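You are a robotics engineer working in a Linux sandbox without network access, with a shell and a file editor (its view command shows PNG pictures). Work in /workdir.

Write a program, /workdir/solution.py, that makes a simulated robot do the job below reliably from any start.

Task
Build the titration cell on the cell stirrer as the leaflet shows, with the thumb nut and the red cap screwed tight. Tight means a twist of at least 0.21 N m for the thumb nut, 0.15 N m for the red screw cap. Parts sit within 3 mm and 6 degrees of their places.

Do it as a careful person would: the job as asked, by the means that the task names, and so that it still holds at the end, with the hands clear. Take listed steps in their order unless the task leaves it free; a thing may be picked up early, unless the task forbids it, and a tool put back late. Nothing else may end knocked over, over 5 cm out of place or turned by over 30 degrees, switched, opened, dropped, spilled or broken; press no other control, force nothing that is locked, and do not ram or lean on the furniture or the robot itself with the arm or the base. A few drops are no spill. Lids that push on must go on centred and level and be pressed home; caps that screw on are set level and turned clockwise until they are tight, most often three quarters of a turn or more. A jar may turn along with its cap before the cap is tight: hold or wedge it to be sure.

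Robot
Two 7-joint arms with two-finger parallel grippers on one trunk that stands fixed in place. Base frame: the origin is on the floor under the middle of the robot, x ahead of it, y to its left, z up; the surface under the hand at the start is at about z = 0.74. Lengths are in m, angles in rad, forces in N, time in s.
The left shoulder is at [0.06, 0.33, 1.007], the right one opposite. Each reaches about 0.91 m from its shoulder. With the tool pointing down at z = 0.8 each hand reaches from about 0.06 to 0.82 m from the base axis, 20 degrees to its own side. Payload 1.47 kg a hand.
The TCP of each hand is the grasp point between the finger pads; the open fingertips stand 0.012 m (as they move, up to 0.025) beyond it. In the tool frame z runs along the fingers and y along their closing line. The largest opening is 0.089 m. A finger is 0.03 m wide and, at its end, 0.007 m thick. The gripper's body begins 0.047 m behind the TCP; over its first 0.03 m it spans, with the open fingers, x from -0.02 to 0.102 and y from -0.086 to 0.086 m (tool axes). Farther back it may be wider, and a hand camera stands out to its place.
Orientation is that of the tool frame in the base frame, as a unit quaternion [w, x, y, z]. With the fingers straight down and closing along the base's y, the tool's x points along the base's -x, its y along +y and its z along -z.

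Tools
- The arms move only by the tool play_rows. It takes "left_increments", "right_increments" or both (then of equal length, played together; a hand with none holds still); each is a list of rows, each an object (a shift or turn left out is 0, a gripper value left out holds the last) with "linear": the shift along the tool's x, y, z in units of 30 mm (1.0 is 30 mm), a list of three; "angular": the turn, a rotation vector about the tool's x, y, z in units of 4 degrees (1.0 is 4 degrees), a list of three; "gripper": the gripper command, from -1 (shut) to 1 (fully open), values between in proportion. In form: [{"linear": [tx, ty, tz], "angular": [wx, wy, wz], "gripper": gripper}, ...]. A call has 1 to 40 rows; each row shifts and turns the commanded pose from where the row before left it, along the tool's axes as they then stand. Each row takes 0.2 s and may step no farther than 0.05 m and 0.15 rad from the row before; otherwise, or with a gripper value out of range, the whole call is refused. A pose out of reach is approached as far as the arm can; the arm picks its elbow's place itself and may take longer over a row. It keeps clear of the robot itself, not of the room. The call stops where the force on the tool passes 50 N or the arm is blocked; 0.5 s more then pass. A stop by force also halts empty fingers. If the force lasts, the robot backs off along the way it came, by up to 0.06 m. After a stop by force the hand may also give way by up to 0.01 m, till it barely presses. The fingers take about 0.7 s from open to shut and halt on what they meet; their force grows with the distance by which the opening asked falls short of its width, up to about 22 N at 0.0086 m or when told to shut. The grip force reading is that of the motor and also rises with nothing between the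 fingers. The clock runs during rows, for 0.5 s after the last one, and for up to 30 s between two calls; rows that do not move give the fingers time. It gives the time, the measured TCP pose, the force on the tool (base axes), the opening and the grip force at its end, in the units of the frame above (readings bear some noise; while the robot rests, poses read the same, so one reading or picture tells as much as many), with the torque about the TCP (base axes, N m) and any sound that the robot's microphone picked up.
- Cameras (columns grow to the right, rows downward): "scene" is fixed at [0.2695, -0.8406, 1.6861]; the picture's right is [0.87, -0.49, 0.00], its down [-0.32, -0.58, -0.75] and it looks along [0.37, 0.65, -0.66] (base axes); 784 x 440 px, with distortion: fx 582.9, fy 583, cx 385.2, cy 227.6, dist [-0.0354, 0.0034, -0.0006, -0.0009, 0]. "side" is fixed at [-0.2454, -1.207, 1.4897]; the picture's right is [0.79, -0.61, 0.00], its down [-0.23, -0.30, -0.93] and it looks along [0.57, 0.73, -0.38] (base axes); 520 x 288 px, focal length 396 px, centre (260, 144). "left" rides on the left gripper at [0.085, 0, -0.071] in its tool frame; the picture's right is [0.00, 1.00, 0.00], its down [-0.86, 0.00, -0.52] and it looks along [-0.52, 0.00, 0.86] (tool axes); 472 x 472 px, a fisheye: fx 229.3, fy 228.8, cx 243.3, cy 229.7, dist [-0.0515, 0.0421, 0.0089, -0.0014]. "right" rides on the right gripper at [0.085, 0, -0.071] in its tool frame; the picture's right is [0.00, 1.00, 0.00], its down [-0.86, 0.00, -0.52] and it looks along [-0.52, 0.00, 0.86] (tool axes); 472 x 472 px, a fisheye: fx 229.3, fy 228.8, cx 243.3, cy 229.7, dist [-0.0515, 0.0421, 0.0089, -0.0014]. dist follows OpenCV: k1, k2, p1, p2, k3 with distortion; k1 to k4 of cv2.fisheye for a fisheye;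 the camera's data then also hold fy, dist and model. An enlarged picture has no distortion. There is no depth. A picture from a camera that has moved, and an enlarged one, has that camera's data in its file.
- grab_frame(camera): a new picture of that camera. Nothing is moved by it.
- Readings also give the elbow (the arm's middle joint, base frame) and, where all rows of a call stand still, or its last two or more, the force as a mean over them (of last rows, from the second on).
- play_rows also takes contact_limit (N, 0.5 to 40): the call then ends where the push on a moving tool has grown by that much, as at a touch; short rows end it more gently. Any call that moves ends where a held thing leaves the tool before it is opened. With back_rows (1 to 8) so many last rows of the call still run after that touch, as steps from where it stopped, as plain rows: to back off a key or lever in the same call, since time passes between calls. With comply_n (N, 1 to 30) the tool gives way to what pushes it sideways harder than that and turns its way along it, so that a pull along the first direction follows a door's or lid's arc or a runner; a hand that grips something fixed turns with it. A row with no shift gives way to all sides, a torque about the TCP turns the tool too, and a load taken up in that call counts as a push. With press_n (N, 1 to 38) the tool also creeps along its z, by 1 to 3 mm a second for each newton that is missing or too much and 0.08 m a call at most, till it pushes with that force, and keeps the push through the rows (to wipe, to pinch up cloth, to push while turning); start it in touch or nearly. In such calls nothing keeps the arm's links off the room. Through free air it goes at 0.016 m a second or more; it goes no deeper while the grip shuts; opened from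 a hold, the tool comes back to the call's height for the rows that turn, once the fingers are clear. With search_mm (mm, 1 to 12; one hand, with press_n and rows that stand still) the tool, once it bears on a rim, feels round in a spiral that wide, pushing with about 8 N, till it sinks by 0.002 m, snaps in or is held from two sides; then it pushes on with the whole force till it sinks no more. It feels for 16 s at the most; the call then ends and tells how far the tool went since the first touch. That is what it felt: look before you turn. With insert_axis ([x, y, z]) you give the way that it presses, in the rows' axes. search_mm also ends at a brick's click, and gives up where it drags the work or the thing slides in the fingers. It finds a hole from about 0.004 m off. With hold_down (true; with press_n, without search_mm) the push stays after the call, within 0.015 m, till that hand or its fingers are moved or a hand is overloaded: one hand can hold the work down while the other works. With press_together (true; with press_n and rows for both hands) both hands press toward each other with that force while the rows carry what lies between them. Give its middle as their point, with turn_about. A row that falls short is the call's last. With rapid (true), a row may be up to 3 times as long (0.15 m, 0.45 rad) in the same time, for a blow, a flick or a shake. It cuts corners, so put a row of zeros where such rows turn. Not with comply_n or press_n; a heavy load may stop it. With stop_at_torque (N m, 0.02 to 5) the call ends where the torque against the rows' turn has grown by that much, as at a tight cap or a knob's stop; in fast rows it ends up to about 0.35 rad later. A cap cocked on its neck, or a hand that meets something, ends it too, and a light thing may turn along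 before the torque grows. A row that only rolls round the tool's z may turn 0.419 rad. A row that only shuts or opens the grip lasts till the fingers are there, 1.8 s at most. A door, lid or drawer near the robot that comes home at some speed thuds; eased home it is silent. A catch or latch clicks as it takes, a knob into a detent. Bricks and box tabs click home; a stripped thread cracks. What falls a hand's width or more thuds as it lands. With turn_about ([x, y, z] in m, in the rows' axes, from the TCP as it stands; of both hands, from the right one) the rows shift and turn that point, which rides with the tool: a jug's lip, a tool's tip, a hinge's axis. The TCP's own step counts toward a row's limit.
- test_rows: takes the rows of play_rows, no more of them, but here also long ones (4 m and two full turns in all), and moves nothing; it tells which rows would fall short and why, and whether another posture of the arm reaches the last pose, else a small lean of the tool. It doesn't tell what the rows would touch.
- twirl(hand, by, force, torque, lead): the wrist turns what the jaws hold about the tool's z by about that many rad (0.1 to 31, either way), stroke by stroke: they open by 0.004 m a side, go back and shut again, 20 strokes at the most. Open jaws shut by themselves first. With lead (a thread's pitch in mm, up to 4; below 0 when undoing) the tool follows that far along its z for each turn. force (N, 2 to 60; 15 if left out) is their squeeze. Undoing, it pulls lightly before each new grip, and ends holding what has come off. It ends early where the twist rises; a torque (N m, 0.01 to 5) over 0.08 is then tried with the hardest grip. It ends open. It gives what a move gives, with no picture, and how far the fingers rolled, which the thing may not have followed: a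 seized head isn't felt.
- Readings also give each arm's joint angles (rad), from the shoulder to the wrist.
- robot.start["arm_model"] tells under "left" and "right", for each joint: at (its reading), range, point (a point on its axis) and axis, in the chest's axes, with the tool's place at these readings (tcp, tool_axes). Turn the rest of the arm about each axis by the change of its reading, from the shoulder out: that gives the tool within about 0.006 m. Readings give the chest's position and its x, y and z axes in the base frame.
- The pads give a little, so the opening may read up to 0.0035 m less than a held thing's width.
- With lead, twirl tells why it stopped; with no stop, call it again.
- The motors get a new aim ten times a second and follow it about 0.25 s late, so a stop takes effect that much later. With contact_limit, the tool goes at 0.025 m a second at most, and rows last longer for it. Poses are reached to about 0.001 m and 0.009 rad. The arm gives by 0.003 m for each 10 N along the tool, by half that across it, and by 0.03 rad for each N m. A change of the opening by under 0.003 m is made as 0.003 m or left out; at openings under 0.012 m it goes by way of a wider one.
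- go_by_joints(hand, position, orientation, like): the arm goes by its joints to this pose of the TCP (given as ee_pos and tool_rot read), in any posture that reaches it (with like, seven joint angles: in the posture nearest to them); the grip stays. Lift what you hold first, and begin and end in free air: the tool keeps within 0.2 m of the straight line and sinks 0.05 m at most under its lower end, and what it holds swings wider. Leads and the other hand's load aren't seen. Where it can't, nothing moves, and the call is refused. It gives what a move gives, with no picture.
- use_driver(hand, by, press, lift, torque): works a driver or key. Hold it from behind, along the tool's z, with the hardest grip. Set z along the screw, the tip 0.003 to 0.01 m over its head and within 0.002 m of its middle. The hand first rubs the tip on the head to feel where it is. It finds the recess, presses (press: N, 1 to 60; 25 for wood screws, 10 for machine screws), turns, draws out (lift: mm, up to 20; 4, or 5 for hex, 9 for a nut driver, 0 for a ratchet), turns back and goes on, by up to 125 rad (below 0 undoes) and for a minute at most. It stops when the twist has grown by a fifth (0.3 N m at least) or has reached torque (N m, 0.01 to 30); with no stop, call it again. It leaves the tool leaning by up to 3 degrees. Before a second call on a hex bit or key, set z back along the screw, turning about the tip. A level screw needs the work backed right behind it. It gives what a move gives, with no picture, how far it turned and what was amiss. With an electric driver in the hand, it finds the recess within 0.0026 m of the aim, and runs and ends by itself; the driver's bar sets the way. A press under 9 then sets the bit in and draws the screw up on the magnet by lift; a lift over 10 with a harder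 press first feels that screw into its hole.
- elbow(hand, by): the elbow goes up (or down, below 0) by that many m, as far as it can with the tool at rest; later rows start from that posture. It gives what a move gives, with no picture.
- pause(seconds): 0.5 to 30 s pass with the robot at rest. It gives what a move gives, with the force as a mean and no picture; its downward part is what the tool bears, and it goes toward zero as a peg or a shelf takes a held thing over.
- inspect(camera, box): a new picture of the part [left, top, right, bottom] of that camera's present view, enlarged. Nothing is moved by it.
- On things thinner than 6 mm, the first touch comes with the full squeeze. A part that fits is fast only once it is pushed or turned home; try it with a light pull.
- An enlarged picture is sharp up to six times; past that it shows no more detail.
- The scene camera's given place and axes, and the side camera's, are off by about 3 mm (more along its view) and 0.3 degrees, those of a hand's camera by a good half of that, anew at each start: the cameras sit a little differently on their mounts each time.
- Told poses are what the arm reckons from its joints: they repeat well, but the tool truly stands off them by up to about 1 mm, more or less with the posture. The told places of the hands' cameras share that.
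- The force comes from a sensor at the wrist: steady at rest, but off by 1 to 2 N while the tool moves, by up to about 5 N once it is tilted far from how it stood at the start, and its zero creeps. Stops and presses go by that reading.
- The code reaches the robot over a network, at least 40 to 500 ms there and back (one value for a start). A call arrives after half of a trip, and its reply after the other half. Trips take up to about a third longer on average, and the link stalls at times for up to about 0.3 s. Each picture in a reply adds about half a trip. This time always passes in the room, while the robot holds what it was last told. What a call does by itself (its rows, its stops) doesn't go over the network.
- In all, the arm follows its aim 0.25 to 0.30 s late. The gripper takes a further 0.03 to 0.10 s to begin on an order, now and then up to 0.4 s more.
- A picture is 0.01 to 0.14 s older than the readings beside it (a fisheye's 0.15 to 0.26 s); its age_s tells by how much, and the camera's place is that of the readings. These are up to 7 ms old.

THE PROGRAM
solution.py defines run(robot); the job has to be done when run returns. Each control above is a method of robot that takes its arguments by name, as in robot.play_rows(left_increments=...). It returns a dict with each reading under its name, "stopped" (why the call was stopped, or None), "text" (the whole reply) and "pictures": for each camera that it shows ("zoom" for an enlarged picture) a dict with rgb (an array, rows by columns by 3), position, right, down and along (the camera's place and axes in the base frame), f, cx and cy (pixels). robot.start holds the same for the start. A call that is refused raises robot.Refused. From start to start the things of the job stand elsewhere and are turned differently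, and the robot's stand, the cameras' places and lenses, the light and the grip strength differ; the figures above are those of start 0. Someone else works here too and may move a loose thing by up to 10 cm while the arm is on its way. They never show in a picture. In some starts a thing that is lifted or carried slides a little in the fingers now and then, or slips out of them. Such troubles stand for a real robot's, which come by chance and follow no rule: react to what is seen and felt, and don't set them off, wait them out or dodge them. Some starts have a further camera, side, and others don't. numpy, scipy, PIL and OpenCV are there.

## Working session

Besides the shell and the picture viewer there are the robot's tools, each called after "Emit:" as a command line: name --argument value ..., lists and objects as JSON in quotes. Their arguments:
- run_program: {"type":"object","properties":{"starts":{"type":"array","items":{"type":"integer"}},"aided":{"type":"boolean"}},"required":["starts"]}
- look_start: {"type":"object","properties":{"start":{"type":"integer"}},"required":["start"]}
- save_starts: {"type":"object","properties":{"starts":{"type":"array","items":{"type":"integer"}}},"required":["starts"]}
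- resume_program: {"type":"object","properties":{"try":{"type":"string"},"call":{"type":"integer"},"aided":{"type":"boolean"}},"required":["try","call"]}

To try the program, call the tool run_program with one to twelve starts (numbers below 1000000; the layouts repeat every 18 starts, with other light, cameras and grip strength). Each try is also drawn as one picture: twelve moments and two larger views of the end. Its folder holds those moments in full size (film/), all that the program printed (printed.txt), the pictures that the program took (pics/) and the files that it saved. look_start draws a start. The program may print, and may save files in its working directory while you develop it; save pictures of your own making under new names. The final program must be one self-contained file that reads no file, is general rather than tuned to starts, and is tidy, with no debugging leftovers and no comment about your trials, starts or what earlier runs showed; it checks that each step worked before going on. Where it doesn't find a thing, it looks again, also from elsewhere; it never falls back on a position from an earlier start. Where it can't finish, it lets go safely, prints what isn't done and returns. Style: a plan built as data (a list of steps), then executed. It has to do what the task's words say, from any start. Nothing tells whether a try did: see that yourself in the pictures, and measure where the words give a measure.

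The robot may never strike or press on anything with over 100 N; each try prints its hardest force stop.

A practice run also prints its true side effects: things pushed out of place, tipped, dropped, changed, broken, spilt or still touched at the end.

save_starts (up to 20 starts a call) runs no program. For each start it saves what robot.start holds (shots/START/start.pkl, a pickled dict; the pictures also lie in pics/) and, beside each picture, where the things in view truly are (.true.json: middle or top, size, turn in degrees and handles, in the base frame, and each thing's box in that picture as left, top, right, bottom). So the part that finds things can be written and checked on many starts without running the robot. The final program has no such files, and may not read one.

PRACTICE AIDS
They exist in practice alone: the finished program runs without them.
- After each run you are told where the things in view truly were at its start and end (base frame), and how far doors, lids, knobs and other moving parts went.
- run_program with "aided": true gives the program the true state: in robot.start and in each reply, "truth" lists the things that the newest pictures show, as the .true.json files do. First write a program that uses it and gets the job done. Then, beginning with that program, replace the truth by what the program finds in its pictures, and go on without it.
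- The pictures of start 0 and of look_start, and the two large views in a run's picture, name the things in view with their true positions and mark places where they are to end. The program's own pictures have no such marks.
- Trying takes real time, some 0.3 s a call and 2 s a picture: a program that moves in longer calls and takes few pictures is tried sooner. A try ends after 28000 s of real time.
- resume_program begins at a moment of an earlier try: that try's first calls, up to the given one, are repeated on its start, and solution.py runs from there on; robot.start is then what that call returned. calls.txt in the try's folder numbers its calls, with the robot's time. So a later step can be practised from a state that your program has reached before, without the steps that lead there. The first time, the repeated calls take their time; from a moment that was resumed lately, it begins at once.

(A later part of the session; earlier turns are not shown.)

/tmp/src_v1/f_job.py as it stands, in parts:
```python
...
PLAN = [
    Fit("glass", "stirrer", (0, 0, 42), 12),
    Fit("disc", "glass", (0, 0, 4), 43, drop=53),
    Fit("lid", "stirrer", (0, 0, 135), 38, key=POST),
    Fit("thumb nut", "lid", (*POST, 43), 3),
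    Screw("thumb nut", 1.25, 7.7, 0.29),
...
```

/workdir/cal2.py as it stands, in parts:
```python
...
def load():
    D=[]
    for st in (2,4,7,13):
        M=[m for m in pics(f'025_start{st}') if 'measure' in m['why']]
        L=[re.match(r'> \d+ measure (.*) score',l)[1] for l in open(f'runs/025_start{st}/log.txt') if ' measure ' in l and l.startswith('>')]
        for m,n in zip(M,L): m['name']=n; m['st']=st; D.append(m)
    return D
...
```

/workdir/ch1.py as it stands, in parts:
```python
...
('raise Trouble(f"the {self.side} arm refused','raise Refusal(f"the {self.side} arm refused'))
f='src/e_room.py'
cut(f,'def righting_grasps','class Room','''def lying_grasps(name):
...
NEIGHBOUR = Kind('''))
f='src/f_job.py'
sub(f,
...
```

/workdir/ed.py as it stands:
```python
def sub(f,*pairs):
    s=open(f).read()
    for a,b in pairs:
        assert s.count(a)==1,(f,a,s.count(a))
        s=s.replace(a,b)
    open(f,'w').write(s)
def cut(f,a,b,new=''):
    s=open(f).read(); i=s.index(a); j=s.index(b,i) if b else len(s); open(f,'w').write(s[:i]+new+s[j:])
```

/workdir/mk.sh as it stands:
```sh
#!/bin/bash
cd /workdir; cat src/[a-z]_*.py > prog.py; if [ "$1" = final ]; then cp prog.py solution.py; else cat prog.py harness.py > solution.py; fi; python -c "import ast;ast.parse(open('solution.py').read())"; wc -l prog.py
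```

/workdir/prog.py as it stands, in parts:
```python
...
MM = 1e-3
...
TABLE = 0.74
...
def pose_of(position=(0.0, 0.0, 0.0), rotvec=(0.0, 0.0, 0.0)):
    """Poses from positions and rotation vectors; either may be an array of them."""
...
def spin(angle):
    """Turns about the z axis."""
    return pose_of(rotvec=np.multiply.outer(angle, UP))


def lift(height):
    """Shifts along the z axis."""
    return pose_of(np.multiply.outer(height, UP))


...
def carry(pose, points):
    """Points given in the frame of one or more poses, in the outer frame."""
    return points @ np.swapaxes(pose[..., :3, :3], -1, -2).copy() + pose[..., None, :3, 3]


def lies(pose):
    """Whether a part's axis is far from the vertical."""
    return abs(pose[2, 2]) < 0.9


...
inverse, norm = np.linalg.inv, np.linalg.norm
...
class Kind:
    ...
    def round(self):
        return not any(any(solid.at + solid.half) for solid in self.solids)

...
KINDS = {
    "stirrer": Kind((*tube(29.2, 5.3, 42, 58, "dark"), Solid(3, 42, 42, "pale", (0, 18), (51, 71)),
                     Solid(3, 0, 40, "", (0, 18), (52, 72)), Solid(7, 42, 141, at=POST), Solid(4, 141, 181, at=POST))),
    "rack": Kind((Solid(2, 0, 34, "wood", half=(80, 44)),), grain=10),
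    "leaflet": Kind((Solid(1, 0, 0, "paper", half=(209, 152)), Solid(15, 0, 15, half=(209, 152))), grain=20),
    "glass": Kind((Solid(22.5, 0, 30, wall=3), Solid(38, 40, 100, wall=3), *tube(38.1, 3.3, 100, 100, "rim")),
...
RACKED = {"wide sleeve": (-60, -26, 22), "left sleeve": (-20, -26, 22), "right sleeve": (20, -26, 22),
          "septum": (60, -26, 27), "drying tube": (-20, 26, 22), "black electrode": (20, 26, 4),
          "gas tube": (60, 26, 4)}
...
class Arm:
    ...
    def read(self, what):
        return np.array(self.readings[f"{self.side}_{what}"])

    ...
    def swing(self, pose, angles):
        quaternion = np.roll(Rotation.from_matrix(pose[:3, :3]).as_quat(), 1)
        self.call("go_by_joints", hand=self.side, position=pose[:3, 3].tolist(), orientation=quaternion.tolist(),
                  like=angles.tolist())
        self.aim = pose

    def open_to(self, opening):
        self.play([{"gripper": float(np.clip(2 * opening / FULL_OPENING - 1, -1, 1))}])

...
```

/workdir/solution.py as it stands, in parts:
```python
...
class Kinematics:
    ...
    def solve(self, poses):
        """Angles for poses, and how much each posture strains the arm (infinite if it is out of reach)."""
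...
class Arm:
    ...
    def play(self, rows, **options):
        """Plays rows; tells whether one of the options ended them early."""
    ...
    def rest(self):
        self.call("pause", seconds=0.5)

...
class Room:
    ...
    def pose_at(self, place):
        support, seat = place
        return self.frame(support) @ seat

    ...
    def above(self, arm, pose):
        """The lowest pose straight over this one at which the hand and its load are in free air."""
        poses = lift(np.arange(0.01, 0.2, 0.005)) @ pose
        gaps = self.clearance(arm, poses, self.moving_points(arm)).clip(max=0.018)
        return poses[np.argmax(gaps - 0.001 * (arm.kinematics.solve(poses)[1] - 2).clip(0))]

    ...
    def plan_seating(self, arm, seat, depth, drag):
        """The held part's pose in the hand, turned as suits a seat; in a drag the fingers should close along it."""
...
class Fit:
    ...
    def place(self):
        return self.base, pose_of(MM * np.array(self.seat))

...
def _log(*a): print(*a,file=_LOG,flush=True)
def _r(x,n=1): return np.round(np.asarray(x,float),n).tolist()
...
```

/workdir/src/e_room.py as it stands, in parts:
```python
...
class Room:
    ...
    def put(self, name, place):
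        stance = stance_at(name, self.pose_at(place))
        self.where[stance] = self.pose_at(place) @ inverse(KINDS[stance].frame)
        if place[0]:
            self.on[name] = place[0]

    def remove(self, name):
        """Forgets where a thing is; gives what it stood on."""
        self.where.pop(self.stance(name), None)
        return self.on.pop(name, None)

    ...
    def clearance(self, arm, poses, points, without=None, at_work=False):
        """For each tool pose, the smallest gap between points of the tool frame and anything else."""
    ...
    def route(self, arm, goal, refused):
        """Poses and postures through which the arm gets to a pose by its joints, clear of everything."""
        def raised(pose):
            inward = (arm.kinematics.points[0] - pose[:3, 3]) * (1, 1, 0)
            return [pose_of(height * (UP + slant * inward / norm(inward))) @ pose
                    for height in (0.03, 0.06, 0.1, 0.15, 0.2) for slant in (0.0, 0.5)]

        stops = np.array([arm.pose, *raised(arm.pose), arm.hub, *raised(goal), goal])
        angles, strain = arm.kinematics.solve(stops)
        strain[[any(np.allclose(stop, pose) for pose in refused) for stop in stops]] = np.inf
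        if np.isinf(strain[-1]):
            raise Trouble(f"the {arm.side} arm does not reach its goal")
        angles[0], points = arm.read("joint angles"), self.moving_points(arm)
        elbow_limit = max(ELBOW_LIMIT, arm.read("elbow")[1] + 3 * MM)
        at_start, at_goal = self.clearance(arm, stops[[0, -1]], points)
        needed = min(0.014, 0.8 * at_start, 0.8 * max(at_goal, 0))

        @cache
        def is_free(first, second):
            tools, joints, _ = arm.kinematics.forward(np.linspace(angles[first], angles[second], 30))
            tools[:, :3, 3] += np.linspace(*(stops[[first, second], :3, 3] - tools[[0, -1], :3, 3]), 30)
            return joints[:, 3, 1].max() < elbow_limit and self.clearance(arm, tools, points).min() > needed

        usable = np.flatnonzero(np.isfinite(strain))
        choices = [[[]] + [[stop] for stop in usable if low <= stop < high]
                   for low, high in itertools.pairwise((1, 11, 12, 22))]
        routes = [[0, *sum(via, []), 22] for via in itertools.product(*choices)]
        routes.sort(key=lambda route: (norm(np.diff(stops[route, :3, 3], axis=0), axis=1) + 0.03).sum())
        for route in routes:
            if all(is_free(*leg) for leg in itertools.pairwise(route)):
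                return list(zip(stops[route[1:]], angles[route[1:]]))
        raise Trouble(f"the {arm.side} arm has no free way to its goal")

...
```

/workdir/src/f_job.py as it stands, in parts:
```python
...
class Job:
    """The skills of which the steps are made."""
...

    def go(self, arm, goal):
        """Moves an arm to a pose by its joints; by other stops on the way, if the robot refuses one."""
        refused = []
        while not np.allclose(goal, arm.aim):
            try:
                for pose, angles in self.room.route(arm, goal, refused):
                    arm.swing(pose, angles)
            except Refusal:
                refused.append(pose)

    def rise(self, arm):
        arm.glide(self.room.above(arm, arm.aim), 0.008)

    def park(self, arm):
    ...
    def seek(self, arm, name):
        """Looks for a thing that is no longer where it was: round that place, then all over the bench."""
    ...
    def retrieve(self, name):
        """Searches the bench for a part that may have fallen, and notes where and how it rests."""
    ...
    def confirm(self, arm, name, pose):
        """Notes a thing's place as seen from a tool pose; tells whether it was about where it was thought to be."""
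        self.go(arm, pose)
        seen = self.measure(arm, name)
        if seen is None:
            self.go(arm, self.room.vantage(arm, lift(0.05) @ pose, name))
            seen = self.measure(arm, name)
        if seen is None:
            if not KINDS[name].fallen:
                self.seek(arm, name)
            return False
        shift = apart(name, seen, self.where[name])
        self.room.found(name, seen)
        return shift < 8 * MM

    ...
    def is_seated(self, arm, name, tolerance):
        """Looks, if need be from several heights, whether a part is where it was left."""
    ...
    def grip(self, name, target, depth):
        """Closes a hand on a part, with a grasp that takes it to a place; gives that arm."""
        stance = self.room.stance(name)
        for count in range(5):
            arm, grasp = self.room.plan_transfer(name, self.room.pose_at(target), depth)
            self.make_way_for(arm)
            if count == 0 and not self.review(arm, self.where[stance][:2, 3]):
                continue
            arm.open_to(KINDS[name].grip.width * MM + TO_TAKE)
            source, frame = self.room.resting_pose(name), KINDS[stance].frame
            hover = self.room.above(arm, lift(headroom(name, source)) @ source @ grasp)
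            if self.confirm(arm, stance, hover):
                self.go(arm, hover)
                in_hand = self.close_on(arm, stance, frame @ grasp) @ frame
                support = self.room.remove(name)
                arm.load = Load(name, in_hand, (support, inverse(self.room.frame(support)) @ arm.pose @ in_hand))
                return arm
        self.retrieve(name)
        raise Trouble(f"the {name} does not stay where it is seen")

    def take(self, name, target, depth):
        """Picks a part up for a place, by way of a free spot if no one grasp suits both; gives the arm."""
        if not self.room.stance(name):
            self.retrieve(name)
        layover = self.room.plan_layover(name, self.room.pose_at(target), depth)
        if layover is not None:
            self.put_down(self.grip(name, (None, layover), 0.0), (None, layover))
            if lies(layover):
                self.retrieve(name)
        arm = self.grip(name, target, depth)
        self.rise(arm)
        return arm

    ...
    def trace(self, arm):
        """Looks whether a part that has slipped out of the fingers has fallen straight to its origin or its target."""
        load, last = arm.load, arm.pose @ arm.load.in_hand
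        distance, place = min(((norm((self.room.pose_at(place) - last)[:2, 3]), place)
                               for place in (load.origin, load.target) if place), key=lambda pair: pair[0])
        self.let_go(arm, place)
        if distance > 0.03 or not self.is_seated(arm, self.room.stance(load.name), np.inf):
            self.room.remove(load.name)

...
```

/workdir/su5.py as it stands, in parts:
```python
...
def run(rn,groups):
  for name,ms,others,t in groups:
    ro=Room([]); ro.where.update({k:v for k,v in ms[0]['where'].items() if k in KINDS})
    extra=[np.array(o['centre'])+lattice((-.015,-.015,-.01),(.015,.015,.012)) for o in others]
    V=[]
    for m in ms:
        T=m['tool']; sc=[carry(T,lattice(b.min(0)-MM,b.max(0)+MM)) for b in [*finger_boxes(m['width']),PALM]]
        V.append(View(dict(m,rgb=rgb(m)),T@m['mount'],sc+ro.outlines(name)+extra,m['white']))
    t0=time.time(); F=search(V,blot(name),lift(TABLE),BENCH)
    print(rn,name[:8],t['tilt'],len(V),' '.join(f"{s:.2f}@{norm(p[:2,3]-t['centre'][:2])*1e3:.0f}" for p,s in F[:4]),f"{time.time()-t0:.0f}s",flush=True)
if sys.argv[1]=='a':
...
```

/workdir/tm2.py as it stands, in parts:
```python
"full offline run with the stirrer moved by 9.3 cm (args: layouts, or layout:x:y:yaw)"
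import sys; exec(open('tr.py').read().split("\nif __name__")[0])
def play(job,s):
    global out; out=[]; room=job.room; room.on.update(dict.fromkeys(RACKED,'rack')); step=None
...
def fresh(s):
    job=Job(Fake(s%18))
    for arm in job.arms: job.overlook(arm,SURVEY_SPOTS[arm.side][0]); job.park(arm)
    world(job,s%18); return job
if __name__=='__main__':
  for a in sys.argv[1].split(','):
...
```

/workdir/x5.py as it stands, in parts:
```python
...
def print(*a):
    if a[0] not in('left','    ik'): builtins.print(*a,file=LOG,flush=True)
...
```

```bash
cd /workdir && grep -v "^  " runs/054_start13/log.txt | cut -c1-330
```

```text
> seating lean 52 head 70 p[594.2, -322.8, 831.2] cost 1.1
lean 52 head 70 p[594.2, -322.8, 881.2] lean 52 head 70 p[622.5, -332.9, 881.2] [('lean 52 head 70 p[607.5, -332.8, 911.2]', [-0.31, 0.33, 0.0, 1.97, 1.06, 1.12, -2.17]), ('lean 52 head 70 p[622.5, -332.9, 881.2]', [-0.3, 0.43, 0.0, 1.92, 1.09, 1.1, -2.21])]
> direct REFUSED lean 52 head 70 p[622.5, -332.9, 881.2] [-0.3, 0.43, 0.0, 1.92, 1.09, 1.1, -2.21]
> up ok lean -35 head -67 p[447.9, -264.9, 952.3] [-0.13, -0.02, 0.0, 2.15, 0.53, 1.38, 0.84] [-0.12, -0.02, -0.01, 2.15, 0.53, 1.38, 0.84]
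> G from up ok lean 52 head 70 p[622.5, -332.9, 881.2] [-0.3, 0.43, 0.0, 1.92, 1.09, 1.1, -2.21] [-0.3, 0.43, 0.0, 1.91, 1.09, 1.09, -2.21]
> hub ok lean 15 head 0 p[450.0, -280.0, 1120.0] [0.15, -0.49, 0.0, 2.14, -0.04, 1.23, 0.16] [0.14, -0.48, 0.01, 2.14, -0.04, 1.23, 0.16]
> G from hub ok lean 52 head 70 p[622.5, -332.9, 881.2] [-0.3, 0.43, 0.0, 1.92, 1.09, 1.1, -2.21] [-0.32, 0.43, 0.02, 1.92, 1.08, 1.09, -2.2]
> G+0.2 ok lean 52 head 70 p[622.5, -332.9, 1081.2] [-0.33, 0.19, 0.0, 1.71, 0.94, 1.36, -1.83] [-0.34, 0.19, 0.0, 1.71, 0.94, 1.36, -1.83]
> G+0.15 ok lean 52 head 70 p[622.5, -332.9, 1031.2] [-0.32, 0.22, 0.0, 1.8, 0.96, 1.28, -1.92] [-0.33, 0.22, 0.01, 1.79, 0.96, 1.28, -1.92]
> G+0.1 ok lean 52 head 70 p[622.5, -332.9, 981.2] [-0.32, 0.27, 0.0, 1.86, 1.0, 1.21, -2.02] [-0.33, 0.27, 0.02, 1.86, 1.0, 1.21, -2.02]
> G+0.06 ok lean 52 head 70 p[622.5, -332.9, 941.2] [-0.31, 0.33, 0.0, 1.89, 1.03, 1.16, -2.09] [-0.33, 0.33, 0.02, 1.89, 1.03, 1.16, -2.09]
> G+0.03 ok lean 52 head 70 p[622.5, -332.9, 911.2] [-0.3, 0.37, 0.0, 1.91, 1.06, 1.13, -2.15] [-0.33, 0.38, 0.03, 1.91, 1.05, 1.12, -2.15]
> G+0.01 ok lean 52 head 70 p[622.5, -332.9, 891.2] [-0.3, 0.41, 0.0, 1.91, 1.08, 1.11, -2.19] [-0.33, 0.41, 0.03, 1.92, 1.07, 1.09, -2.18]
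> G+0 ok lean 52 head 70 p[622.5, -332.9, 881.2] [-0.3, 0.43, 0.0, 1.92, 1.09, 1.1, -2.21] [-0.33, 0.43, 0.04, 1.92, 1.08, 1.08, -2.2]
> back up ok lean -35 head -67 p[447.9, -264.9, 952.3] [-0.13, -0.02, 0.0, 2.15, 0.53, 1.38, 0.84] [-0.13, -0.02, 0.0, 2.15, 0.53, 1.38, 0.84]
> hub ok lean 15 head 0 p[450.0, -280.0, 1120.0] [0.15, -0.49, 0.0, 2.14, -0.04, 1.23, 0.16] [0.12, -0.48, 0.03, 2.13, -0.02, 1.24, 0.14]
> back up ok lean -35 head -67 p[447.9, -264.9, 952.3] [-0.13, -0.02, 0.0, 2.15, 0.53, 1.38, 0.84] [-0.07, -0.01, -0.06, 2.15, 0.53, 1.38, 0.84]
> G+0.2 from up ok lean 52 head 70 p[622.5, -332.9, 1081.2] [-0.33, 0.19, 0.0, 1.71, 0.94, 1.36, -1.83] [-0.33, 0.19, -0.01, 1.71, 0.94, 1.36, -1.82]
> back up ok lean -35 head -67 p[447.9, -264.9, 952.3] [-0.13, -0.02, 0.0, 2.15, 0.53, 1.38, 0.84] [-0.24, -0.01, 0.11, 2.15, 0.53, 1.38, 0.84]
> G+0.1 from up ok lean 52 head 70 p[622.5, -332.9, 981.2] [-0.32, 0.27, 0.0, 1.86, 1.0, 1.21, -2.02] [-0.32, 0.28, -0.0, 1.86, 1.0, 1.22, -2.02]
> back up ok lean -35 head -67 p[447.9, -264.9, 952.3] [-0.13, -0.02, 0.0, 2.15, 0.53, 1.38, 0.84] [-0.29, -0.02, 0.16, 2.15, 0.53, 1.38, 0.84]
> G+0.05 from up ok lean 52 head 70 p[622.5, -332.9, 931.2] [-0.31, 0.34, 0.0, 1.9, 1.04, 1.15, -2.11] [-0.33, 0.34, 0.03, 1.9, 1.03, 1.14, -2.11]
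> back up ok lean -35 head -67 p[447.9, -264.9, 952.3] [-0.13, -0.02, 0.0, 2.15, 0.53, 1.38, 0.84] [-0.23, -0.02, 0.1, 2.15, 0.53, 1.38, 0.84]
```

```bash
cd /workdir && python - <<'E'
from ed import *
cut('src/f_job.py','    def go(self','    def rise(','''    def go(self, arm, goal):
        """Moves an arm to a pose by its joints; by other stops on the way, if the robot refuses a leg."""
        refused = []
        while not np.allclose(goal, arm.aim):
            try:
                for pose, angles in self.room.route(arm, goal, refused):
                    arm.swing(pose, angles)
            except Refusal:
                refused += [arm.aim, pose]
                if len(refused) > 12:
                    raise

''')
sub('src/e_room.py',('''        """Poses and postures through which the arm gets to a pose by its joints, clear of everything."""
''','''        """Poses and postures through which the arm gets to a pose by its joints, clear of everything.

        It is the shortest way, unless the robot has refused legs: then it is the long way, and shuns their ends.
        """
'''),('''        strain[[any(np.allclose(stop, pose) for pose in refused) for stop in stops]] = np.inf
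''','''        strain[:-1][[any(np.allclose(stop, pose) for pose in refused) for stop in stops[:-1]]] = np.inf
'''),('''        routes.sort(key=lambda route: (norm(np.diff(stops[route, :3, 3], axis=0), axis=1) + 0.03).sum())
''','''        toll = -1.0 if refused else 0.03
        routes.sort(key=lambda route: (norm(np.diff(stops[route, :3, 3], axis=0), axis=1) + toll).sum())
'''))
sub('src/f_job.py',('''            if not KINDS[name].fallen:
                self.seek(arm, name)
''','''            self.seek(arm, name)
'''),('''            if self.confirm(arm, stance, hover):
''','''            if stance != name or self.confirm(arm, name, hover):
'''),('''        if not self.room.stance(name):
            self.retrieve(name)
''','''        if name not in self.where:
            self.retrieve(name)
'''),('''        if distance > 0.03 or not self.is_seated(arm, self.room.stance(load.name), np.inf):
''','''        if distance > 0.03 or load.name not in self.where or not self.is_seated(arm, load.name, np.inf):
'''),('''            if lies(layover):
                self.retrieve(name)
''','''        if layover is not None and name not in self.where:
            self.retrieve(name)
'''))
sub('src/f_job.py',('''        if layover is not None and name not in self.where:
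            self.retrieve(name)
''','''            if lies(layover):
                self.retrieve(name)
'''))
E
./mk.sh; cat > tf.py <<'E'
"offline: a part has fallen somewhere in some stance just before its step"
import sys; exec(open('tm2.py').read().split("\nif __name__")[0])
Job.retrieve=lambda j,n:None
def co(j,a,n,g): fol(a,[j.where[n]@g]); a.open_to(KINDS[n].grip.width*MM); return inverse(g)
Job.close_on=co
def upto(s,name):
    job=fresh(s); room=job.room; room.on.update(dict.fromkeys(RACKED,'rack'))
    for st in PLAN:
        if isinstance(st,Fit):
            if st.part==name: return job,st
            room.remove(st.part); room.put(st.part,st.place)
        if isinstance(st,Screw): job.where[st.part]=lift(-7*MM)@job.where[st.part]
def drop(job,name,stance,rng):
    room=job.room; a=job.where[name][:2,3]; b=job.where['stirrer'][:2,3]; room.remove(name)
    while True:
        p=pose_of((*(a+(b-a)*rng.random()+rng.normal(0,0.05,2)),TABLE))@spin(rng.uniform(0,6.3))
        P=carry(p,KINDS[stance].points); P[:,2]=P[:,2].clip(TABLE+0.02)
        if room.clearance(job.arms[0],np.eye(4)[None],P)[0]>0.015: job.where[stance]=p; return p
if __name__=='__main__':
  for stance in sys.argv[1].split(','):
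    name=stance.partition(' at ')[0]; stance+=' degrees'*(' at ' in stance)
    for s in map(int,sys.argv[2].split(',')):
        rng=np.random.default_rng(s); job,st=upto(s,name); p=drop(job,name,stance,rng); out=[]; t0=time.time()
        try: st(job)
        except Trouble as e: out.append(f'TROUBLE {e}')
        print(stance[:-8],s,np.round(p[:2,3],2),'|'.join(out),f'{time.time()-t0:.0f}s',flush=True)
E
(python tf.py "thumb nut at 180,septum at 180,left sleeve at 180" 2,4,7 > tf_a.txt &  python tf.py "thumb nut at 90,septum at 58,septum at 90,left sleeve at 74,wide sleeve at 78" 2,4,7 > tf_b.txt; wait); cat tf_a.txt tf_b.txt
```

```text
1621 prog.py
Still running in the background as job /tmp/bash_jobs.1000/e308bfb6e056 (pid 13127).
```

```bash
cd /workdir; cat tf_a.txt tf_b.txt
```

```text
thumb nut at 180 2 [ 0.53 -0.15] LAY(0.38,0.07,lying 13 65s)|th l-115:6|th r75:2 68s
thumb nut at 180 4 [ 0.39 -0.05] LAY(0.37,0.08,lying 19 92s)|th l-115:12|th l65:2 97s
thumb nut at 180 7 [0.61 0.02] LAY(0.41,0.07,lying 11 72s)|th r-115:4|th l75:2 75s
septum at 180 2 [ 0.57 -0.13] TROUBLE no grasp takes the septum to its place 143s
septum at 180 4 [ 0.47 -0.24] TROUBLE no grasp takes the septum to its place 171s
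thumb nut at 90 2 [ 0.53 -0.15] th r75:2 3s
thumb nut at 90 4 [ 0.39 -0.05] TROUBLE no grasp takes the thumb nut to its place 53s
thumb nut at 90 7 [0.61 0.02] LAY(0.42,0.07,lying 9 42s)|th r-105:3|th l65:2 44s
septum at 58 2 [ 0.57 -0.13] se l63:5 5s
septum at 58 4 [ 0.47 -0.24] se r43:4 6s
septum at 58 7 [ 0.63 -0.16] se r83:5 5s
septum at 90 2 [ 0.57 -0.13] se l85:5 4s
septum at 90 4 [ 0.47 -0.24] se l75:4 5s
septum at 90 7 [ 0.63 -0.16] LAY(0.41,0.07,lying 11 110s)|se r-115:3|se l85:3 112s
left sleeve at 74 2 [ 0.65 -0.09] LAY(0.39,-0.03,lying 11 127s)|le l-99:2|le l75:4 131s
left sleeve at 74 4 [ 0.47 -0.21] LAY(0.50,0.04,lying 12 163s)|le r-109:3|le r59:5 167s
```

```bash
cd /workdir && kill -- -$(cat /tmp/bash_jobs.1000/e308bfb6e056/pid); cat tf_a.txt tf_b.txt | tail -5 | cut -c1-120; cat > x15.py <<'E'

_aim=Job.aim_at; _drops=None
def _dropping(job,arm,place,depth,*a):
    global _drops,_rng
    if _drops is None:
        _rng=np.random.default_rng(int(arm.robot.start['right_ee_pos'][0]*1e5)+7)
        _drops=set(_rng.permutation(['gas tube','generator','black electrode','thumb nut','left sleeve','right sleeve','septum','drying tube','disc','wide sleeve','red cap','lid'])[:3])
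    name=arm.load.name
    if name in _drops and place[0] and _S['step']=='fit the '+name:
        _drops.remove(name); room=job.room
        goal=room.above(arm,lift(depth)@room.pose_at(place)@inverse(room.plan_seating(arm,room.pose_at(place),depth,(0,0,0))))
        for k in range(50):
            f=_rng.uniform(0.1,0.9); p=arm.aim.copy(); p[:3,3]=(1-f)*arm.aim[:3,3]+f*goal[:3,3]; foot=(p@arm.load.in_hand)[:3,3]
            if room.clearance(arm,np.eye(4)[None],np.array([[*foot[:2],TABLE+0.03]]))[0]>0.02 and np.isfinite(arm.kinematics.solve(p[None])[1][0]): break
        job.go(arm,room.above(arm,p)); _log('!! OWN DROP',name,_r(foot*1e3,0))
        load,arm.load=arm.load,None; v=(goal-arm.aim)[:3,3]*(1,1,0); v*=0.008/norm(v)
        row={'linear':(v@arm.aim[:3,:3]/0.03).tolist()}
        arm.play([row,dict(row,gripper=0.2),row]); arm.aim=arm.pose; arm.open_to(0.0); arm.load=load; arm.rest()
    return _aim(job,arm,place,depth,*a)
Job.aim_at=_dropping
E
./mk.sh; cat x15.py >> solution.py
```

```text
septum at 90 2 [ 0.57 -0.13] se l85:5 4s
septum at 90 4 [ 0.47 -0.24] se l75:4 5s
septum at 90 7 [ 0.63 -0.16] LAY(0.41,0.07,lying 11 110s)|se r-115:3|se l85:3 112s
left sleeve at 74 2 [ 0.65 -0.09] LAY(0.39,-0.03,lying 11 127s)|le l-99:2|le l75:4 131s
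left sleeve at 74 4 [ 0.47 -0.21] LAY(0.50,0.04,lying 12 163s)|le r-109:3|le r59:5 167s
1621 prog.py
```

Emit:
run_program --starts '[0,3,5,9,11,16]' --aided true

```text
start 0: the program ran to its end; ended at 1379 s after 815 calls; force stops 0; side effects: none; picture: runs/055_start0/film.png
truly, at the start (base frame, m): cell stirrer middle [0.643, 0.005, 0.831], turned -179.0 degrees; glass cell body middle [0.781, 0.189, 0.79], turned 23.0 degrees; stirring disc middle [0.586, -0.212, 0.745], turned -86.0 degrees; cell lid middle [0.62, 0.265, 0.76], turned 141.0 degrees; rubber septum middle [0.726, -0.309, 0.774], turned -73.0 degrees; wide joint sleeve middle [0.69, -0.195, 0.772], turned -73.0 degrees; narrow joint sleeve middle [0.702, -0.233, 0.772], turned -73.0 degrees; narrow joint sleeve middle [0.714, -0.271, 0.772], turned -73.0 degrees; generator electrode middle [0.742, -0.029, 0.785], turned -32.0 degrees; orange drying tube middle [0.751, -0.217, 0.793], turned -73.0 degrees; black indicator electrode middle [0.763, -0.256, 0.796], turned -73.0 degrees; gas inlet tube middle [0.775, -0.294, 0.794], turned -73.0 degrees; thumb nut middle [0.538, 0.07, 0.748], turned 145.0 degrees; red screw cap middle [0.546, -0.006, 0.751], turned -146.0 degrees
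truly, at the end (base frame, m): cell stirrer middle [0.643, 0.005, 0.831], turned -179.0 degrees; glass cell body middle [0.643, 0.022, 0.832], turned -17.0 degrees; stirring disc middle [0.644, 0.022, 0.791], turned -76.0 degrees; cell lid middle [0.644, 0.005, 0.896], turned -179.0 degrees; rubber septum middle [0.643, 0.049, 0.917], turned -132.0 degrees; wide joint sleeve middle [0.644, 0.002, 0.893], turned 37.0 degrees; narrow joint sleeve middle [0.67, 0.025, 0.893], turned -94.0 degrees; narrow joint sleeve middle [0.619, 0.025, 0.893], turned -48.0 degrees; generator electrode middle [0.645, 0.002, 0.884], turned -13.0 degrees; orange drying tube middle [0.645, 0.002, 0.948], turned 125.0 degrees; black indicator electrode middle [0.67, 0.025, 0.891], turned -162.0 degrees; gas inlet tube middle [0.619, 0.025, 0.889], turned -33.0 degrees; thumb nut middle [0.644, -0.045, 0.918], turned -162.0 degrees; red screw cap middle [0.643, 0.049, 0.916], turned 104.0 degrees
T 218 the thumb nut slipped out of the fingers
T 439 the septum slipped out of the fingers
T 744 the drying tube slipped out of the fingers

start 3: the program ran to its end; ended at 1112 s after 696 calls; force stops 0; side effects: none; picture: runs/055_start3/film.png
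truly, at the start (base frame, m): cell stirrer middle [0.712, -0.02, 0.831], turned -91.0 degrees; glass cell body middle [0.624, 0.164, 0.79], turned -164.0 degrees; stirring disc middle [0.528, -0.098, 0.745], turned 179.0 degrees; cell lid middle [0.557, 0.308, 0.76], turned 8.0 degrees; rubber septum middle [0.7, -0.291, 0.774], turned -72.0 degrees; wide joint sleeve middle [0.664, -0.176, 0.772], turned -72.0 degrees; narrow joint sleeve middle [0.676, -0.215, 0.772], turned -72.0 degrees; narrow joint sleeve middle [0.688, -0.253, 0.772], turned -72.0 degrees; generator electrode middle [0.516, -0.038, 0.785], turned 20.0 degrees; orange drying tube middle [0.726, -0.199, 0.793], turned -72.0 degrees; black indicator electrode middle [0.738, -0.237, 0.796], turned -72.0 degrees; gas inlet tube middle [0.75, -0.275, 0.794], turned -72.0 degrees; thumb nut middle [0.77, 0.193, 0.748], turned -149.0 degrees; red screw cap middle [0.588, 0.069, 0.751], turned 31.0 degrees; brass spacer middle [0.59, -0.605, 0.748], turned 90.0 degrees; brass spacer middle [0.59, -0.555, 0.748], turned 90.0 degrees
truly, at the end (base frame, m): cell stirrer middle [0.712, -0.02, 0.831], turned -91.0 degrees; glass cell body middle [0.694, -0.02, 0.832], turned -175.0 degrees; stirring disc middle [0.694, -0.02, 0.791], turned 69.0 degrees; cell lid middle [0.712, -0.021, 0.896], turned -90.0 degrees; rubber septum middle [0.668, -0.021, 0.917], turned -50.0 degrees; wide joint sleeve middle [0.664, -0.176, 0.772], turned -72.0 degrees; narrow joint sleeve middle [0.676, -0.215, 0.772], turned -72.0 degrees; narrow joint sleeve middle [0.705, -0.157, 0.784], turned 87.0 degrees; generator electrode middle [0.516, -0.038, 0.785], turned 20.0 degrees; orange drying tube middle [0.726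, -0.199, 0.793], turned -72.0 degrees; black indicator electrode middle [0.738, -0.237, 0.796], turned -72.0 degrees; gas inlet tube middle [0.75, -0.275, 0.794], turned -72.0 degrees; thumb nut middle [0.762, -0.021, 0.918], turned -155.0 degrees; red screw cap middle [0.668, -0.021, 0.916], turned -176.0 degrees
T 100 the disc slipped out of the fingers
T 490 the right sleeve slipped out of the fingers
T 618 no grasp takes the right sleeve to its place
T 657 no grasp takes the right sleeve to its place
T 696 no grasp takes the right sleeve to its place
Could not fit the right sleeve: no grasp takes the right sleeve to its place.
Not done: fit the right sleeve; fit the left sleeve; fit the wide sleeve; fit the black electrode; fit the gas tube; fit the generator; fit the drying tube; take the hands away.

start 5: the program ran to its end; ended at 917 s after 566 calls; force stops 0; side effects: none; picture: runs/055_start5/film.png
truly, at the start (base frame, m): cell stirrer middle [0.663, -0.089, 0.831], turned -84.0 degrees; glass cell body middle [0.577, 0.042, 0.79], turned 14.0 degrees; stirring disc middle [0.481, -0.179, 0.745], turned 103.0 degrees; cell lid middle [0.724, 0.242, 0.76], turned -141.0 degrees; rubber septum middle [0.652, -0.314, 0.774], turned -95.0 degrees; wide joint sleeve middle [0.662, -0.195, 0.772], turned -95.0 degrees; narrow joint sleeve middle [0.658, -0.235, 0.772], turned -95.0 degrees; narrow joint sleeve middle [0.655, -0.275, 0.772], turned -95.0 degrees; generator electrode middle [0.611, 0.145, 0.785], turned -158.0 degrees; orange drying tube middle [0.71, -0.239, 0.793], turned -95.0 degrees; black indicator electrode middle [0.707, -0.279, 0.796], turned -95.0 degrees; gas inlet tube middle [0.704, -0.319, 0.794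], turned -95.0 degrees; thumb nut middle [0.552, 0.152, 0.748], turned -27.0 degrees; red screw cap middle [0.403, -0.084, 0.751], turned -175.0 degrees; electrode holder middle [0.683, -0.257, 0.757], turned -95.0 degrees
truly, at the end (base frame, m): cell stirrer middle [0.663, -0.089, 0.831], turned -85.0 degrees; glass cell body middle [0.646, -0.092, 0.832], turned -10.0 degrees; stirring disc middle [0.646, -0.09, 0.791], turned 144.0 degrees; cell lid middle [0.663, -0.09, 0.896], turned -84.0 degrees; rubber septum middle [0.604, -0.284, 0.747], turned 168.0 degrees; wide joint sleeve middle [0.662, -0.195, 0.772], turned -95.0 degrees; narrow joint sleeve middle [0.658, -0.235, 0.772], turned -95.0 degrees; narrow joint sleeve middle [0.655, -0.275, 0.772], turned -95.0 degrees; generator electrode middle [0.611, 0.145, 0.785], turned -158.0 degrees; orange drying tube middle [0.71, -0.239, 0.793], turned -95.0 degrees; black indicator electrode middle [0.707, -0.279, 0.796], turned -95.0 degrees; gas inlet tube middle [0.704, -0.319, 0.794], turned -93.0 degrees; thumb nut middle [0.713, -0.085, 0.918], turned 171.0 degrees; red screw cap middle [0.403, -0.084, 0.751], turned -175.0 degrees
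T 99 the disc slipped out of the fingers
T 284 the thumb nut slipped out of the fingers
T 483 the septum slipped out of the fingers
T 537 the fingers did not close on the septum
T 550 the fingers did not close on the septum
T 563 the fingers did not close on the septum
Could not fit the septum: the fingers did not close on the septum.
Not done: fit the septum; fit the red cap; screw the red cap tight; fit the right sleeve; fit the left sleeve; fit the wide sleeve; fit the black electrode; fit the gas tube; fit the generator; fit the drying tube; take the hands away.

start 9: the program ran to its end; ended at 1863 s after 1231 calls; force stops 0; side effects: none; picture: runs/055_start9/film.png
truly, at the start (base frame, m): cell stirrer middle [0.583, 0.09, 0.831], turned 161.0 degrees; glass cell body middle [0.378, 0.037, 0.79], turned 12.0 degrees; stirring disc middle [0.667, -0.077, 0.745], turned -43.0 degrees; cell lid middle [0.765, 0.276, 0.76], turned 66.0 degrees; rubber septum middle [0.517, -0.286, 0.774], turned -99.0 degrees; wide joint sleeve middle [0.536, -0.168, 0.772], turned -99.0 degrees; narrow joint sleeve middle [0.529, -0.207, 0.772], turned -99.0 degrees; narrow joint sleeve middle [0.523, -0.247, 0.772], turned -99.0 degrees; generator electrode middle [0.563, -0.356, 0.785], turned -42.0 degrees; orange drying tube middle [0.581, -0.216, 0.793], turned -99.0 degrees; black indicator electrode middle [0.574, -0.255, 0.796], turned -99.0 degrees; gas inlet tube middle [0.568, -0.295, 0.794], turned -99.0 degrees; thumb nut middle [0.543, 0.252, 0.748], turned -164.0 degrees; red screw cap middle [0.654, -0.315, 0.751], turned -18.0 degrees; electrode holder middle [0.552, -0.231, 0.757], turned -99.0 degrees
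truly, at the end (base frame, m): cell stirrer middle [0.585, 0.089, 0.831], turned 162.0 degrees; glass cell body middle [0.59, 0.106, 0.832], turned 85.0 degrees; stirring disc middle [0.584, 0.101, 0.791], turned 80.0 degrees; cell lid middle [0.586, 0.089, 0.896], turned 161.0 degrees; rubber septum middle [0.599, 0.131, 0.917], turned -33.0 degrees; wide joint sleeve middle [0.584, 0.086, 0.893], turned -169.0 degrees; narrow joint sleeve middle [0.617, 0.1, 0.893], turned -94.0 degrees; narrow joint sleeve middle [0.568, 0.116, 0.893], turned -96.0 degrees; generator electrode middle [0.562, -0.358, 0.785], turned 42.0 degrees; orange drying tube middle [0.581, -0.216, 0.793], turned -99.0 degrees; black indicator electrode middle [0.569, 0.115, 0.891], turned -145.0 degrees; gas inlet tube middle [0.617, 0.101, 0.889], turned -52.0 degrees; thumb nut middle [0.569, 0.041, 0.918], turned -178.0 degrees; red screw cap middle [0.6, 0.131, 0.916], turned 163.0 degrees
T 102 the disc slipped out of the fingers
T 284 the thumb nut slipped out of the fingers
T 653 the black electrode slipped out of the fingers
T 826 the left sleeve does not stay where it is seen
T 992 the wide sleeve does not stay where it is seen
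T 1071 the wide sleeve does not stay where it is seen
T 1145 the wide sleeve does not stay where it is seen
T 1224 the wide sleeve does not stay where it is seen
Could not fit the generator: the wide sleeve does not stay where it is seen.
Not done: fit the generator; fit the drying tube; take the hands away.

start 11: the program ran to its end; ended at 1259 s after 708 calls; force stops 0; side effects: none; picture: runs/055_start11/film.png
truly, at the start (base frame, m): cell stirrer middle [0.625, -0.033, 0.831], turned -173.0 degrees; glass cell body middle [0.555, 0.12, 0.79], turned 107.0 degrees; stirring disc middle [0.475, 0.022, 0.745], turned -27.0 degrees; cell lid middle [0.552, 0.289, 0.76], turned -127.0 degrees; rubber septum middle [0.562, -0.326, 0.774], turned -93.0 degrees; wide joint sleeve middle [0.568, -0.206, 0.772], turned -93.0 degrees; narrow joint sleeve middle [0.566, -0.246, 0.772], turned -93.0 degrees; narrow joint sleeve middle [0.564, -0.286, 0.772], turned -93.0 degrees; generator electrode middle [0.715, -0.291, 0.785], turned -1.0 degrees; orange drying tube middle [0.618, -0.249, 0.793], turned -93.0 degrees; black indicator electrode middle [0.616, -0.288, 0.796], turned -93.0 degrees; gas inlet tube middle [0.614, -0.328, 0.794], turned -93.0 degrees; thumb nut middle [0.698, 0.094, 0.748], turned -9.0 degrees; red screw cap middle [0.428, -0.275, 0.751], turned -110.0 degrees; electrode holder middle [0.591, -0.267, 0.757], turned -93.0 degrees; turntable knob middle [0.5, -0.495, 0.748], turned 90.0 degrees
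truly, at the end (base frame, m): cell stirrer middle [0.625, -0.033, 0.831], turned -173.0 degrees; glass cell body middle [0.622, -0.015, 0.832], turned 124.0 degrees; stirring disc middle [0.623, -0.014, 0.791], turned -63.0 degrees; cell lid middle [0.625, -0.033, 0.896], turned -173.0 degrees; rubber septum middle [0.62, 0.012, 0.917], turned -67.0 degrees; wide joint sleeve middle [0.568, -0.206, 0.772], turned -93.0 degrees; narrow joint sleeve middle [0.566, -0.246, 0.772], turned -93.0 degrees; narrow joint sleeve middle [0.629, -0.13, 0.749], turned -179.0 degrees; generator electrode middle [0.715, -0.291, 0.785], turned -1.0 degrees; orange drying tube middle [0.618, -0.249, 0.793], turned -93.0 degrees; black indicator electrode middle [0.616, -0.289, 0.796], turned -93.0 degrees; gas inlet tube middle [0.615, -0.329, 0.794], turned -91.0 degrees; thumb nut middle [0.631, -0.083, 0.918], turned -40.0 degrees; red screw cap middle [0.62, 0.011, 0.916], turned 87.0 degrees
T 93 the fingers did not close on the disc
T 587 the right sleeve slipped out of the fingers
T 630 no grasp takes the right sleeve to its place
T 669 no grasp takes the right sleeve to its place
T 708 no grasp takes the right sleeve to its place
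Could not fit the right sleeve: no grasp takes the right sleeve to its place.
Not done: fit the right sleeve; fit the left sleeve; fit the wide sleeve; fit the black electrode; fit the gas tube; fit the generator; fit the drying tube; take the hands away.

start 16: the program ran to its end; ended at 1385 s after 719 calls; force stops 0; side effects: none; picture: runs/055_start16/film.png
truly, at the start (base frame, m): cell stirrer middle [0.472, -0.07, 0.831], turned 12.0 degrees; glass cell body middle [0.68, 0.037, 0.79], turned 56.0 degrees; stirring disc middle [0.504, 0.277, 0.745], turned 154.0 degrees; cell lid middle [0.77, 0.244, 0.76], turned -46.0 degrees; rubber septum middle [0.593, -0.233, 0.774], turned -116.0 degrees; wide joint sleeve middle [0.646, -0.125, 0.772], turned -116.0 degrees; narrow joint sleeve middle [0.628, -0.161, 0.772], turned -116.0 degrees; narrow joint sleeve middle [0.611, -0.197, 0.772], turned -116.0 degrees; generator electrode middle [0.718, -0.06, 0.785], turned 140.0 degrees; orange drying tube middle [0.675, -0.184, 0.793], turned -116.0 degrees; black indicator electrode middle [0.657, -0.22, 0.796], turned -116.0 degrees; gas inlet tube middle [0.64, -0.256, 0.794], turned -116.0 degrees; thumb nut middle [0.48, 0.158, 0.748], turned -129.0 degrees; red screw cap middle [0.55, 0.087, 0.751], turned -140.0 degrees; electrode holder middle [0.643, -0.191, 0.757], turned -116.0 degrees; turntable knob middle [0.55, -0.445, 0.748], turned 90.0 degrees
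truly, at the end (base frame, m): cell stirrer middle [0.472, -0.07, 0.831], turned 12.0 degrees; glass cell body middle [0.477, -0.088, 0.832], turned 38.0 degrees; stirring disc middle [0.478, -0.088, 0.791], turned 122.0 degrees; cell lid middle [0.472, -0.071, 0.896], turned 13.0 degrees; rubber septum middle [0.482, -0.114, 0.917], turned -105.0 degrees; wide joint sleeve middle [0.472, -0.068, 0.893], turned -32.0 degrees; narrow joint sleeve middle [0.452, -0.097, 0.893], turned 168.0 degrees; narrow joint sleeve middle [0.502, -0.086, 0.893], turned -168.0 degrees; generator electrode middle [0.472, -0.067, 0.884], turned -137.0 degrees; orange drying tube middle [0.473, -0.068, 0.948], turned -93.0 degrees; black indicator electrode middle [0.452, -0.097, 0.891], turned 157.0 degrees; gas inlet tube middle [0.502, -0.086, 0.889], turned -73.0 degrees; thumb nut middle [0.461, -0.022, 0.918], turned -129.0 degrees; red screw cap middle [0.482, -0.114, 0.916], turned 57.0 degrees
T 132 the lid slipped out of the fingers
T 201 the thumb nut slipped out of the fingers
T 427 the red cap slipped out of the fingers
```

```bash
cd /workdir; for s in 0 3 5 9 11 16; do echo "--- $s"; grep -E "OWN DROP|FALLEN|RETRIEVED|TROUBLE|LAYOVER|Error|SEEK|TRACED|REFUSED" runs/055_start$s/log.txt | cut -c1-140 | head -32; done
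```

```text
--- 0
!! OWN DROP thumb nut [565.0, 41.0, 861.0]
!! TROUBLE 218 the thumb nut slipped out of the fingers
> 221 TRACED lost ['thumb nut']
> 266 FALLEN thumb nut views 6 near [563.0, -6.0] 0.95 [0.2, 0.4, -0.2] tilt 0/0
> 266 RETRIEVED thumb nut cpu 2.2
!! OWN DROP septum [682.0, -120.0, 870.0]
!! TROUBLE 439 the septum slipped out of the fingers
> 442 TRACED lost ['septum']
> 482 FALLEN septum views 4 near [678.0, -107.0] 0.96 [-0.1, 1.1, 0.4] tilt 0/0
> 482 RETRIEVED septum cpu 2.2
!! OWN DROP drying tube [690.0, -92.0, 884.0]
!! TROUBLE 744 the drying tube slipped out of the fingers
> 747 TRACED lost ['drying tube']
> 787 FALLEN drying tube views 4 near [682.0, -143.0] 0.86 [0.8, 0.4, -0.1] tilt 90/90
> 787 RETRIEVED drying tube cpu 2.8
  REFUSED go_by_joints it found no way there; nothing moved
--- 3
!! OWN DROP disc [573.0, -78.0, 806.0]
!! TROUBLE 100 the disc slipped out of the fingers
> 103 TRACED lost ['disc']
> 148 FALLEN disc views 6 near [613.0, -66.0] 1.25 [0.4, 0.3, 0.5] tilt 0/180
> 148 RETRIEVED disc cpu 1.9
> LAYOVER disc False cost 9.3 cpu 40.5
!! OWN DROP right sleeve [690.0, -116.0, 892.0]
!! TROUBLE 490 the right sleeve slipped out of the fingers
> 493 TRACED lost ['right sleeve']
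> 532 FALLEN right sleeve views 4 near [295.0, 7.0] 0.37 [-399.5, 233.9, -22.6] tilt 90/0
> 548 FALLEN right sleeve views 4 near [296.0, -24.0] 0.44 [-394.4, 190.8, -22.8] tilt 74/0
> 564 FALLEN right sleeve views 4 near [300.0, 5.0] 0.25 [-391.9, 232.8, -21.5] tilt 180/0
> 580 FALLEN right sleeve views 4 near [301.0, 5.0] 0.37 [-392.1, 236.9, -22.6] tilt 90/0
> 618 FALLEN right sleeve views 4 near [727.0, -159.0] 0.60 [27.0, 6.4, -34.6] tilt 90/180
> 618 RETRIEVED right sleeve cpu 8.2
!! TROUBLE 618 no grasp takes the right sleeve to its place
> 657 FALLEN right sleeve views 4 near [726.0, -152.0] 0.65 [17.6, 11.2, -34.8] tilt 74/180
> 657 RETRIEVED right sleeve cpu 2.1
!! TROUBLE 657 no grasp takes the right sleeve to its place
> 696 FALLEN right sleeve views 4 near [727.0, -154.0] 0.65 [17.1, 11.7, -34.8] tilt 74/180
> 696 RETRIEVED right sleeve cpu 2.8
!! TROUBLE 696 no grasp takes the right sleeve to its place
--- 5
!! OWN DROP disc [518.0, -159.0, 793.0]
!! TROUBLE 99 the disc slipped out of the fingers
> 102 TRACED lost ['disc']
> 142 FALLEN disc views 4 near [542.0, -141.0] 1.20 [-0.1, -0.1, 0.5] tilt 0/0
> 142 RETRIEVED disc cpu 1.6
!! OWN DROP thumb nut [592.0, 92.0, 809.0]
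!! TROUBLE 284 the thumb nut slipped out of the fingers
> 287 TRACED lost ['thumb nut']
> 326 FALLEN thumb nut views 4 near [488.0, 157.0] 1.09 [-1.3, -0.4, 0.7] tilt 90/90
> 326 RETRIEVED thumb nut cpu 1.8
  REFUSED go_by_joints it found no way there; nothing moved
!! OWN DROP septum [644.0, -263.0, 826.0]
!! TROUBLE 483 the septum slipped out of the fingers
> 486 TRACED lost ['septum']
> 526 FALLEN septum views 4 near [603.0, -277.0] 0.79 [-0.4, 4.7, 0.4] tilt 0/180
> 526 RETRIEVED septum cpu 2.2
!! TROUBLE 537 the fingers did not close on the septum
!! TROUBLE 550 the fingers did not close on the septum
!! TROUBLE 563 the fingers did not close on the septum
--- 9
!! OWN DROP disc [641.0, -14.0, 808.0]
!! TROUBLE 102 the disc slipped out of the fingers
> 105 TRACED lost ['disc']
> 150 FALLEN disc views 6 near [635.0, 29.0] 1.16 [1.6, -0.0, 0.5] tilt 0/180
> 150 RETRIEVED disc cpu 1.9
> LAYOVER disc ([455.0, -60.0, 740.0], [0.0, 0.0, 1.0]) cost 8.5 cpu 55.6
!! OWN DROP thumb nut [547.0, 225.0, 784.0]
!! TROUBLE 284 the thumb nut slipped out of the fingers
> 287 TRACED lost ['thumb nut']
> 325 FALLEN thumb nut views 4 near [549.0, 214.0] 0.96 [1.8, 0.0, -0.2] tilt 0/0
> 325 RETRIEVED thumb nut cpu 1.7
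!! OWN DROP black electrode [602.0, -29.0, 882.0]
!! TROUBLE 653 the black electrode slipped out of the fingers
> 656 TRACED lost ['black electrode']
> 700 FALLEN black electrode views 6 near [663.0, 27.0] 0.78 [-0.8, 1.7, 0.1] tilt 87/87
> 700 RETRIEVED black electrode cpu 4.4
> LAYOVER black electrode ([386.0, -20.0, 744.0], [0.86, -0.5, 0.05]) cost 9.9 cpu 30.1
> 757 FALLEN black electrode views 5 near [457.0, -58.0] 0.67 [2.4, 4.6, 0.1] tilt 87/87
> 757 RETRIEVED black electrode cpu 3.9
  REFUSED go_by_joints it found no way there; nothing moved
> SEEK left sleeve [565.3, 116.9, 882.0] err [-1.7, -1.1, -0.0] tilt 0
> SEEK left sleeve [565.1, 116.7, 882.0] err [-1.9, -1.3, -0.0] tilt 0
> SEEK left sleeve [565.4, 117.0, 882.0] err [-1.6, -1.0, -0.0] tilt 0
!! TROUBLE 826 the left sleeve does not stay where it is seen
> 873 FALLEN black electrode views 5 near [455.0, -52.0] 0.64 [1.3, 5.9, 0.1] tilt 87/87
> 873 RETRIEVED black electrode cpu 3.5
> SEEK wide sleeve [595.8, 129.3, 882.0] err [11.8, 43.3, -0.0] tilt 0
> SEEK wide sleeve [595.4, 128.2, 882.0] err [11.4, 42.2, -0.0] tilt 0
> SEEK wide sleeve [595.8, 128.6, 882.0] err [11.8, 42.6, -0.0] tilt 0
!! TROUBLE 992 the wide sleeve does not stay where it is seen
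> SEEK wide sleeve [595.3, 127.9, 882.0] err [11.3, 41.9, -0.0] tilt 0
> SEEK wide sleeve [595.1, 128.9, 882.0] err [11.1, 42.9, -0.0] tilt 0
--- 11
!! TROUBLE 93 the fingers did not close on the disc
!! OWN DROP right sleeve [582.0, -145.0, 869.0]
!! TROUBLE 587 the right sleeve slipped out of the fingers
> 590 TRACED lost ['right sleeve']
> 630 FALLEN right sleeve views 4 near [629.0, -126.0] 0.88 [1.3, 0.1, 0.4] tilt 90/90
> 630 RETRIEVED right sleeve cpu 2.0
!! TROUBLE 630 no grasp takes the right sleeve to its place
> 669 FALLEN right sleeve views 4 near [629.0, -127.0] 0.92 [1.1, -0.2, 0.4] tilt 90/90
> 669 RETRIEVED right sleeve cpu 2.9
!! TROUBLE 669 no grasp takes the right sleeve to its place
> 708 FALLEN right sleeve views 4 near [629.0, -127.0] 0.92 [0.9, 0.3, 0.4] tilt 90/90
> 708 RETRIEVED right sleeve cpu 2.7
!! TROUBLE 708 no grasp takes the right sleeve to its place
--- 16
!! OWN DROP lid [683.0, 138.0, 810.0]
!! TROUBLE 132 the lid slipped out of the fingers
> 135 TRACED lost ['lid']
> 157 RETRIEVED lid cpu 1.5
!! OWN DROP thumb nut [470.0, 54.0, 866.0]
!! TROUBLE 201 the thumb nut slipped out of the fingers
> 204 TRACED lost ['thumb nut']
> 235 FALLEN thumb nut views 2 near [685.0, -456.0] 0.31 [219.7, -482.6, 5.7] tilt 90/0
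> 257 FALLEN thumb nut views 6 near [468.0, 38.0] 0.90 [1.5, 0.7, -0.2] tilt 0/0
> 257 RETRIEVED thumb nut cpu 2.4
!! OWN DROP red cap [529.0, 23.0, 820.0]
!! TROUBLE 427 the red cap slipped out of the fingers
> 430 TRACED lost ['red cap']
> 474 FALLEN red cap views 6 near [568.0, 62.0] 1.13 [1.1, 0.6, -0.5] tilt 0/0
> 474 RETRIEVED red cap cpu 2.3
```

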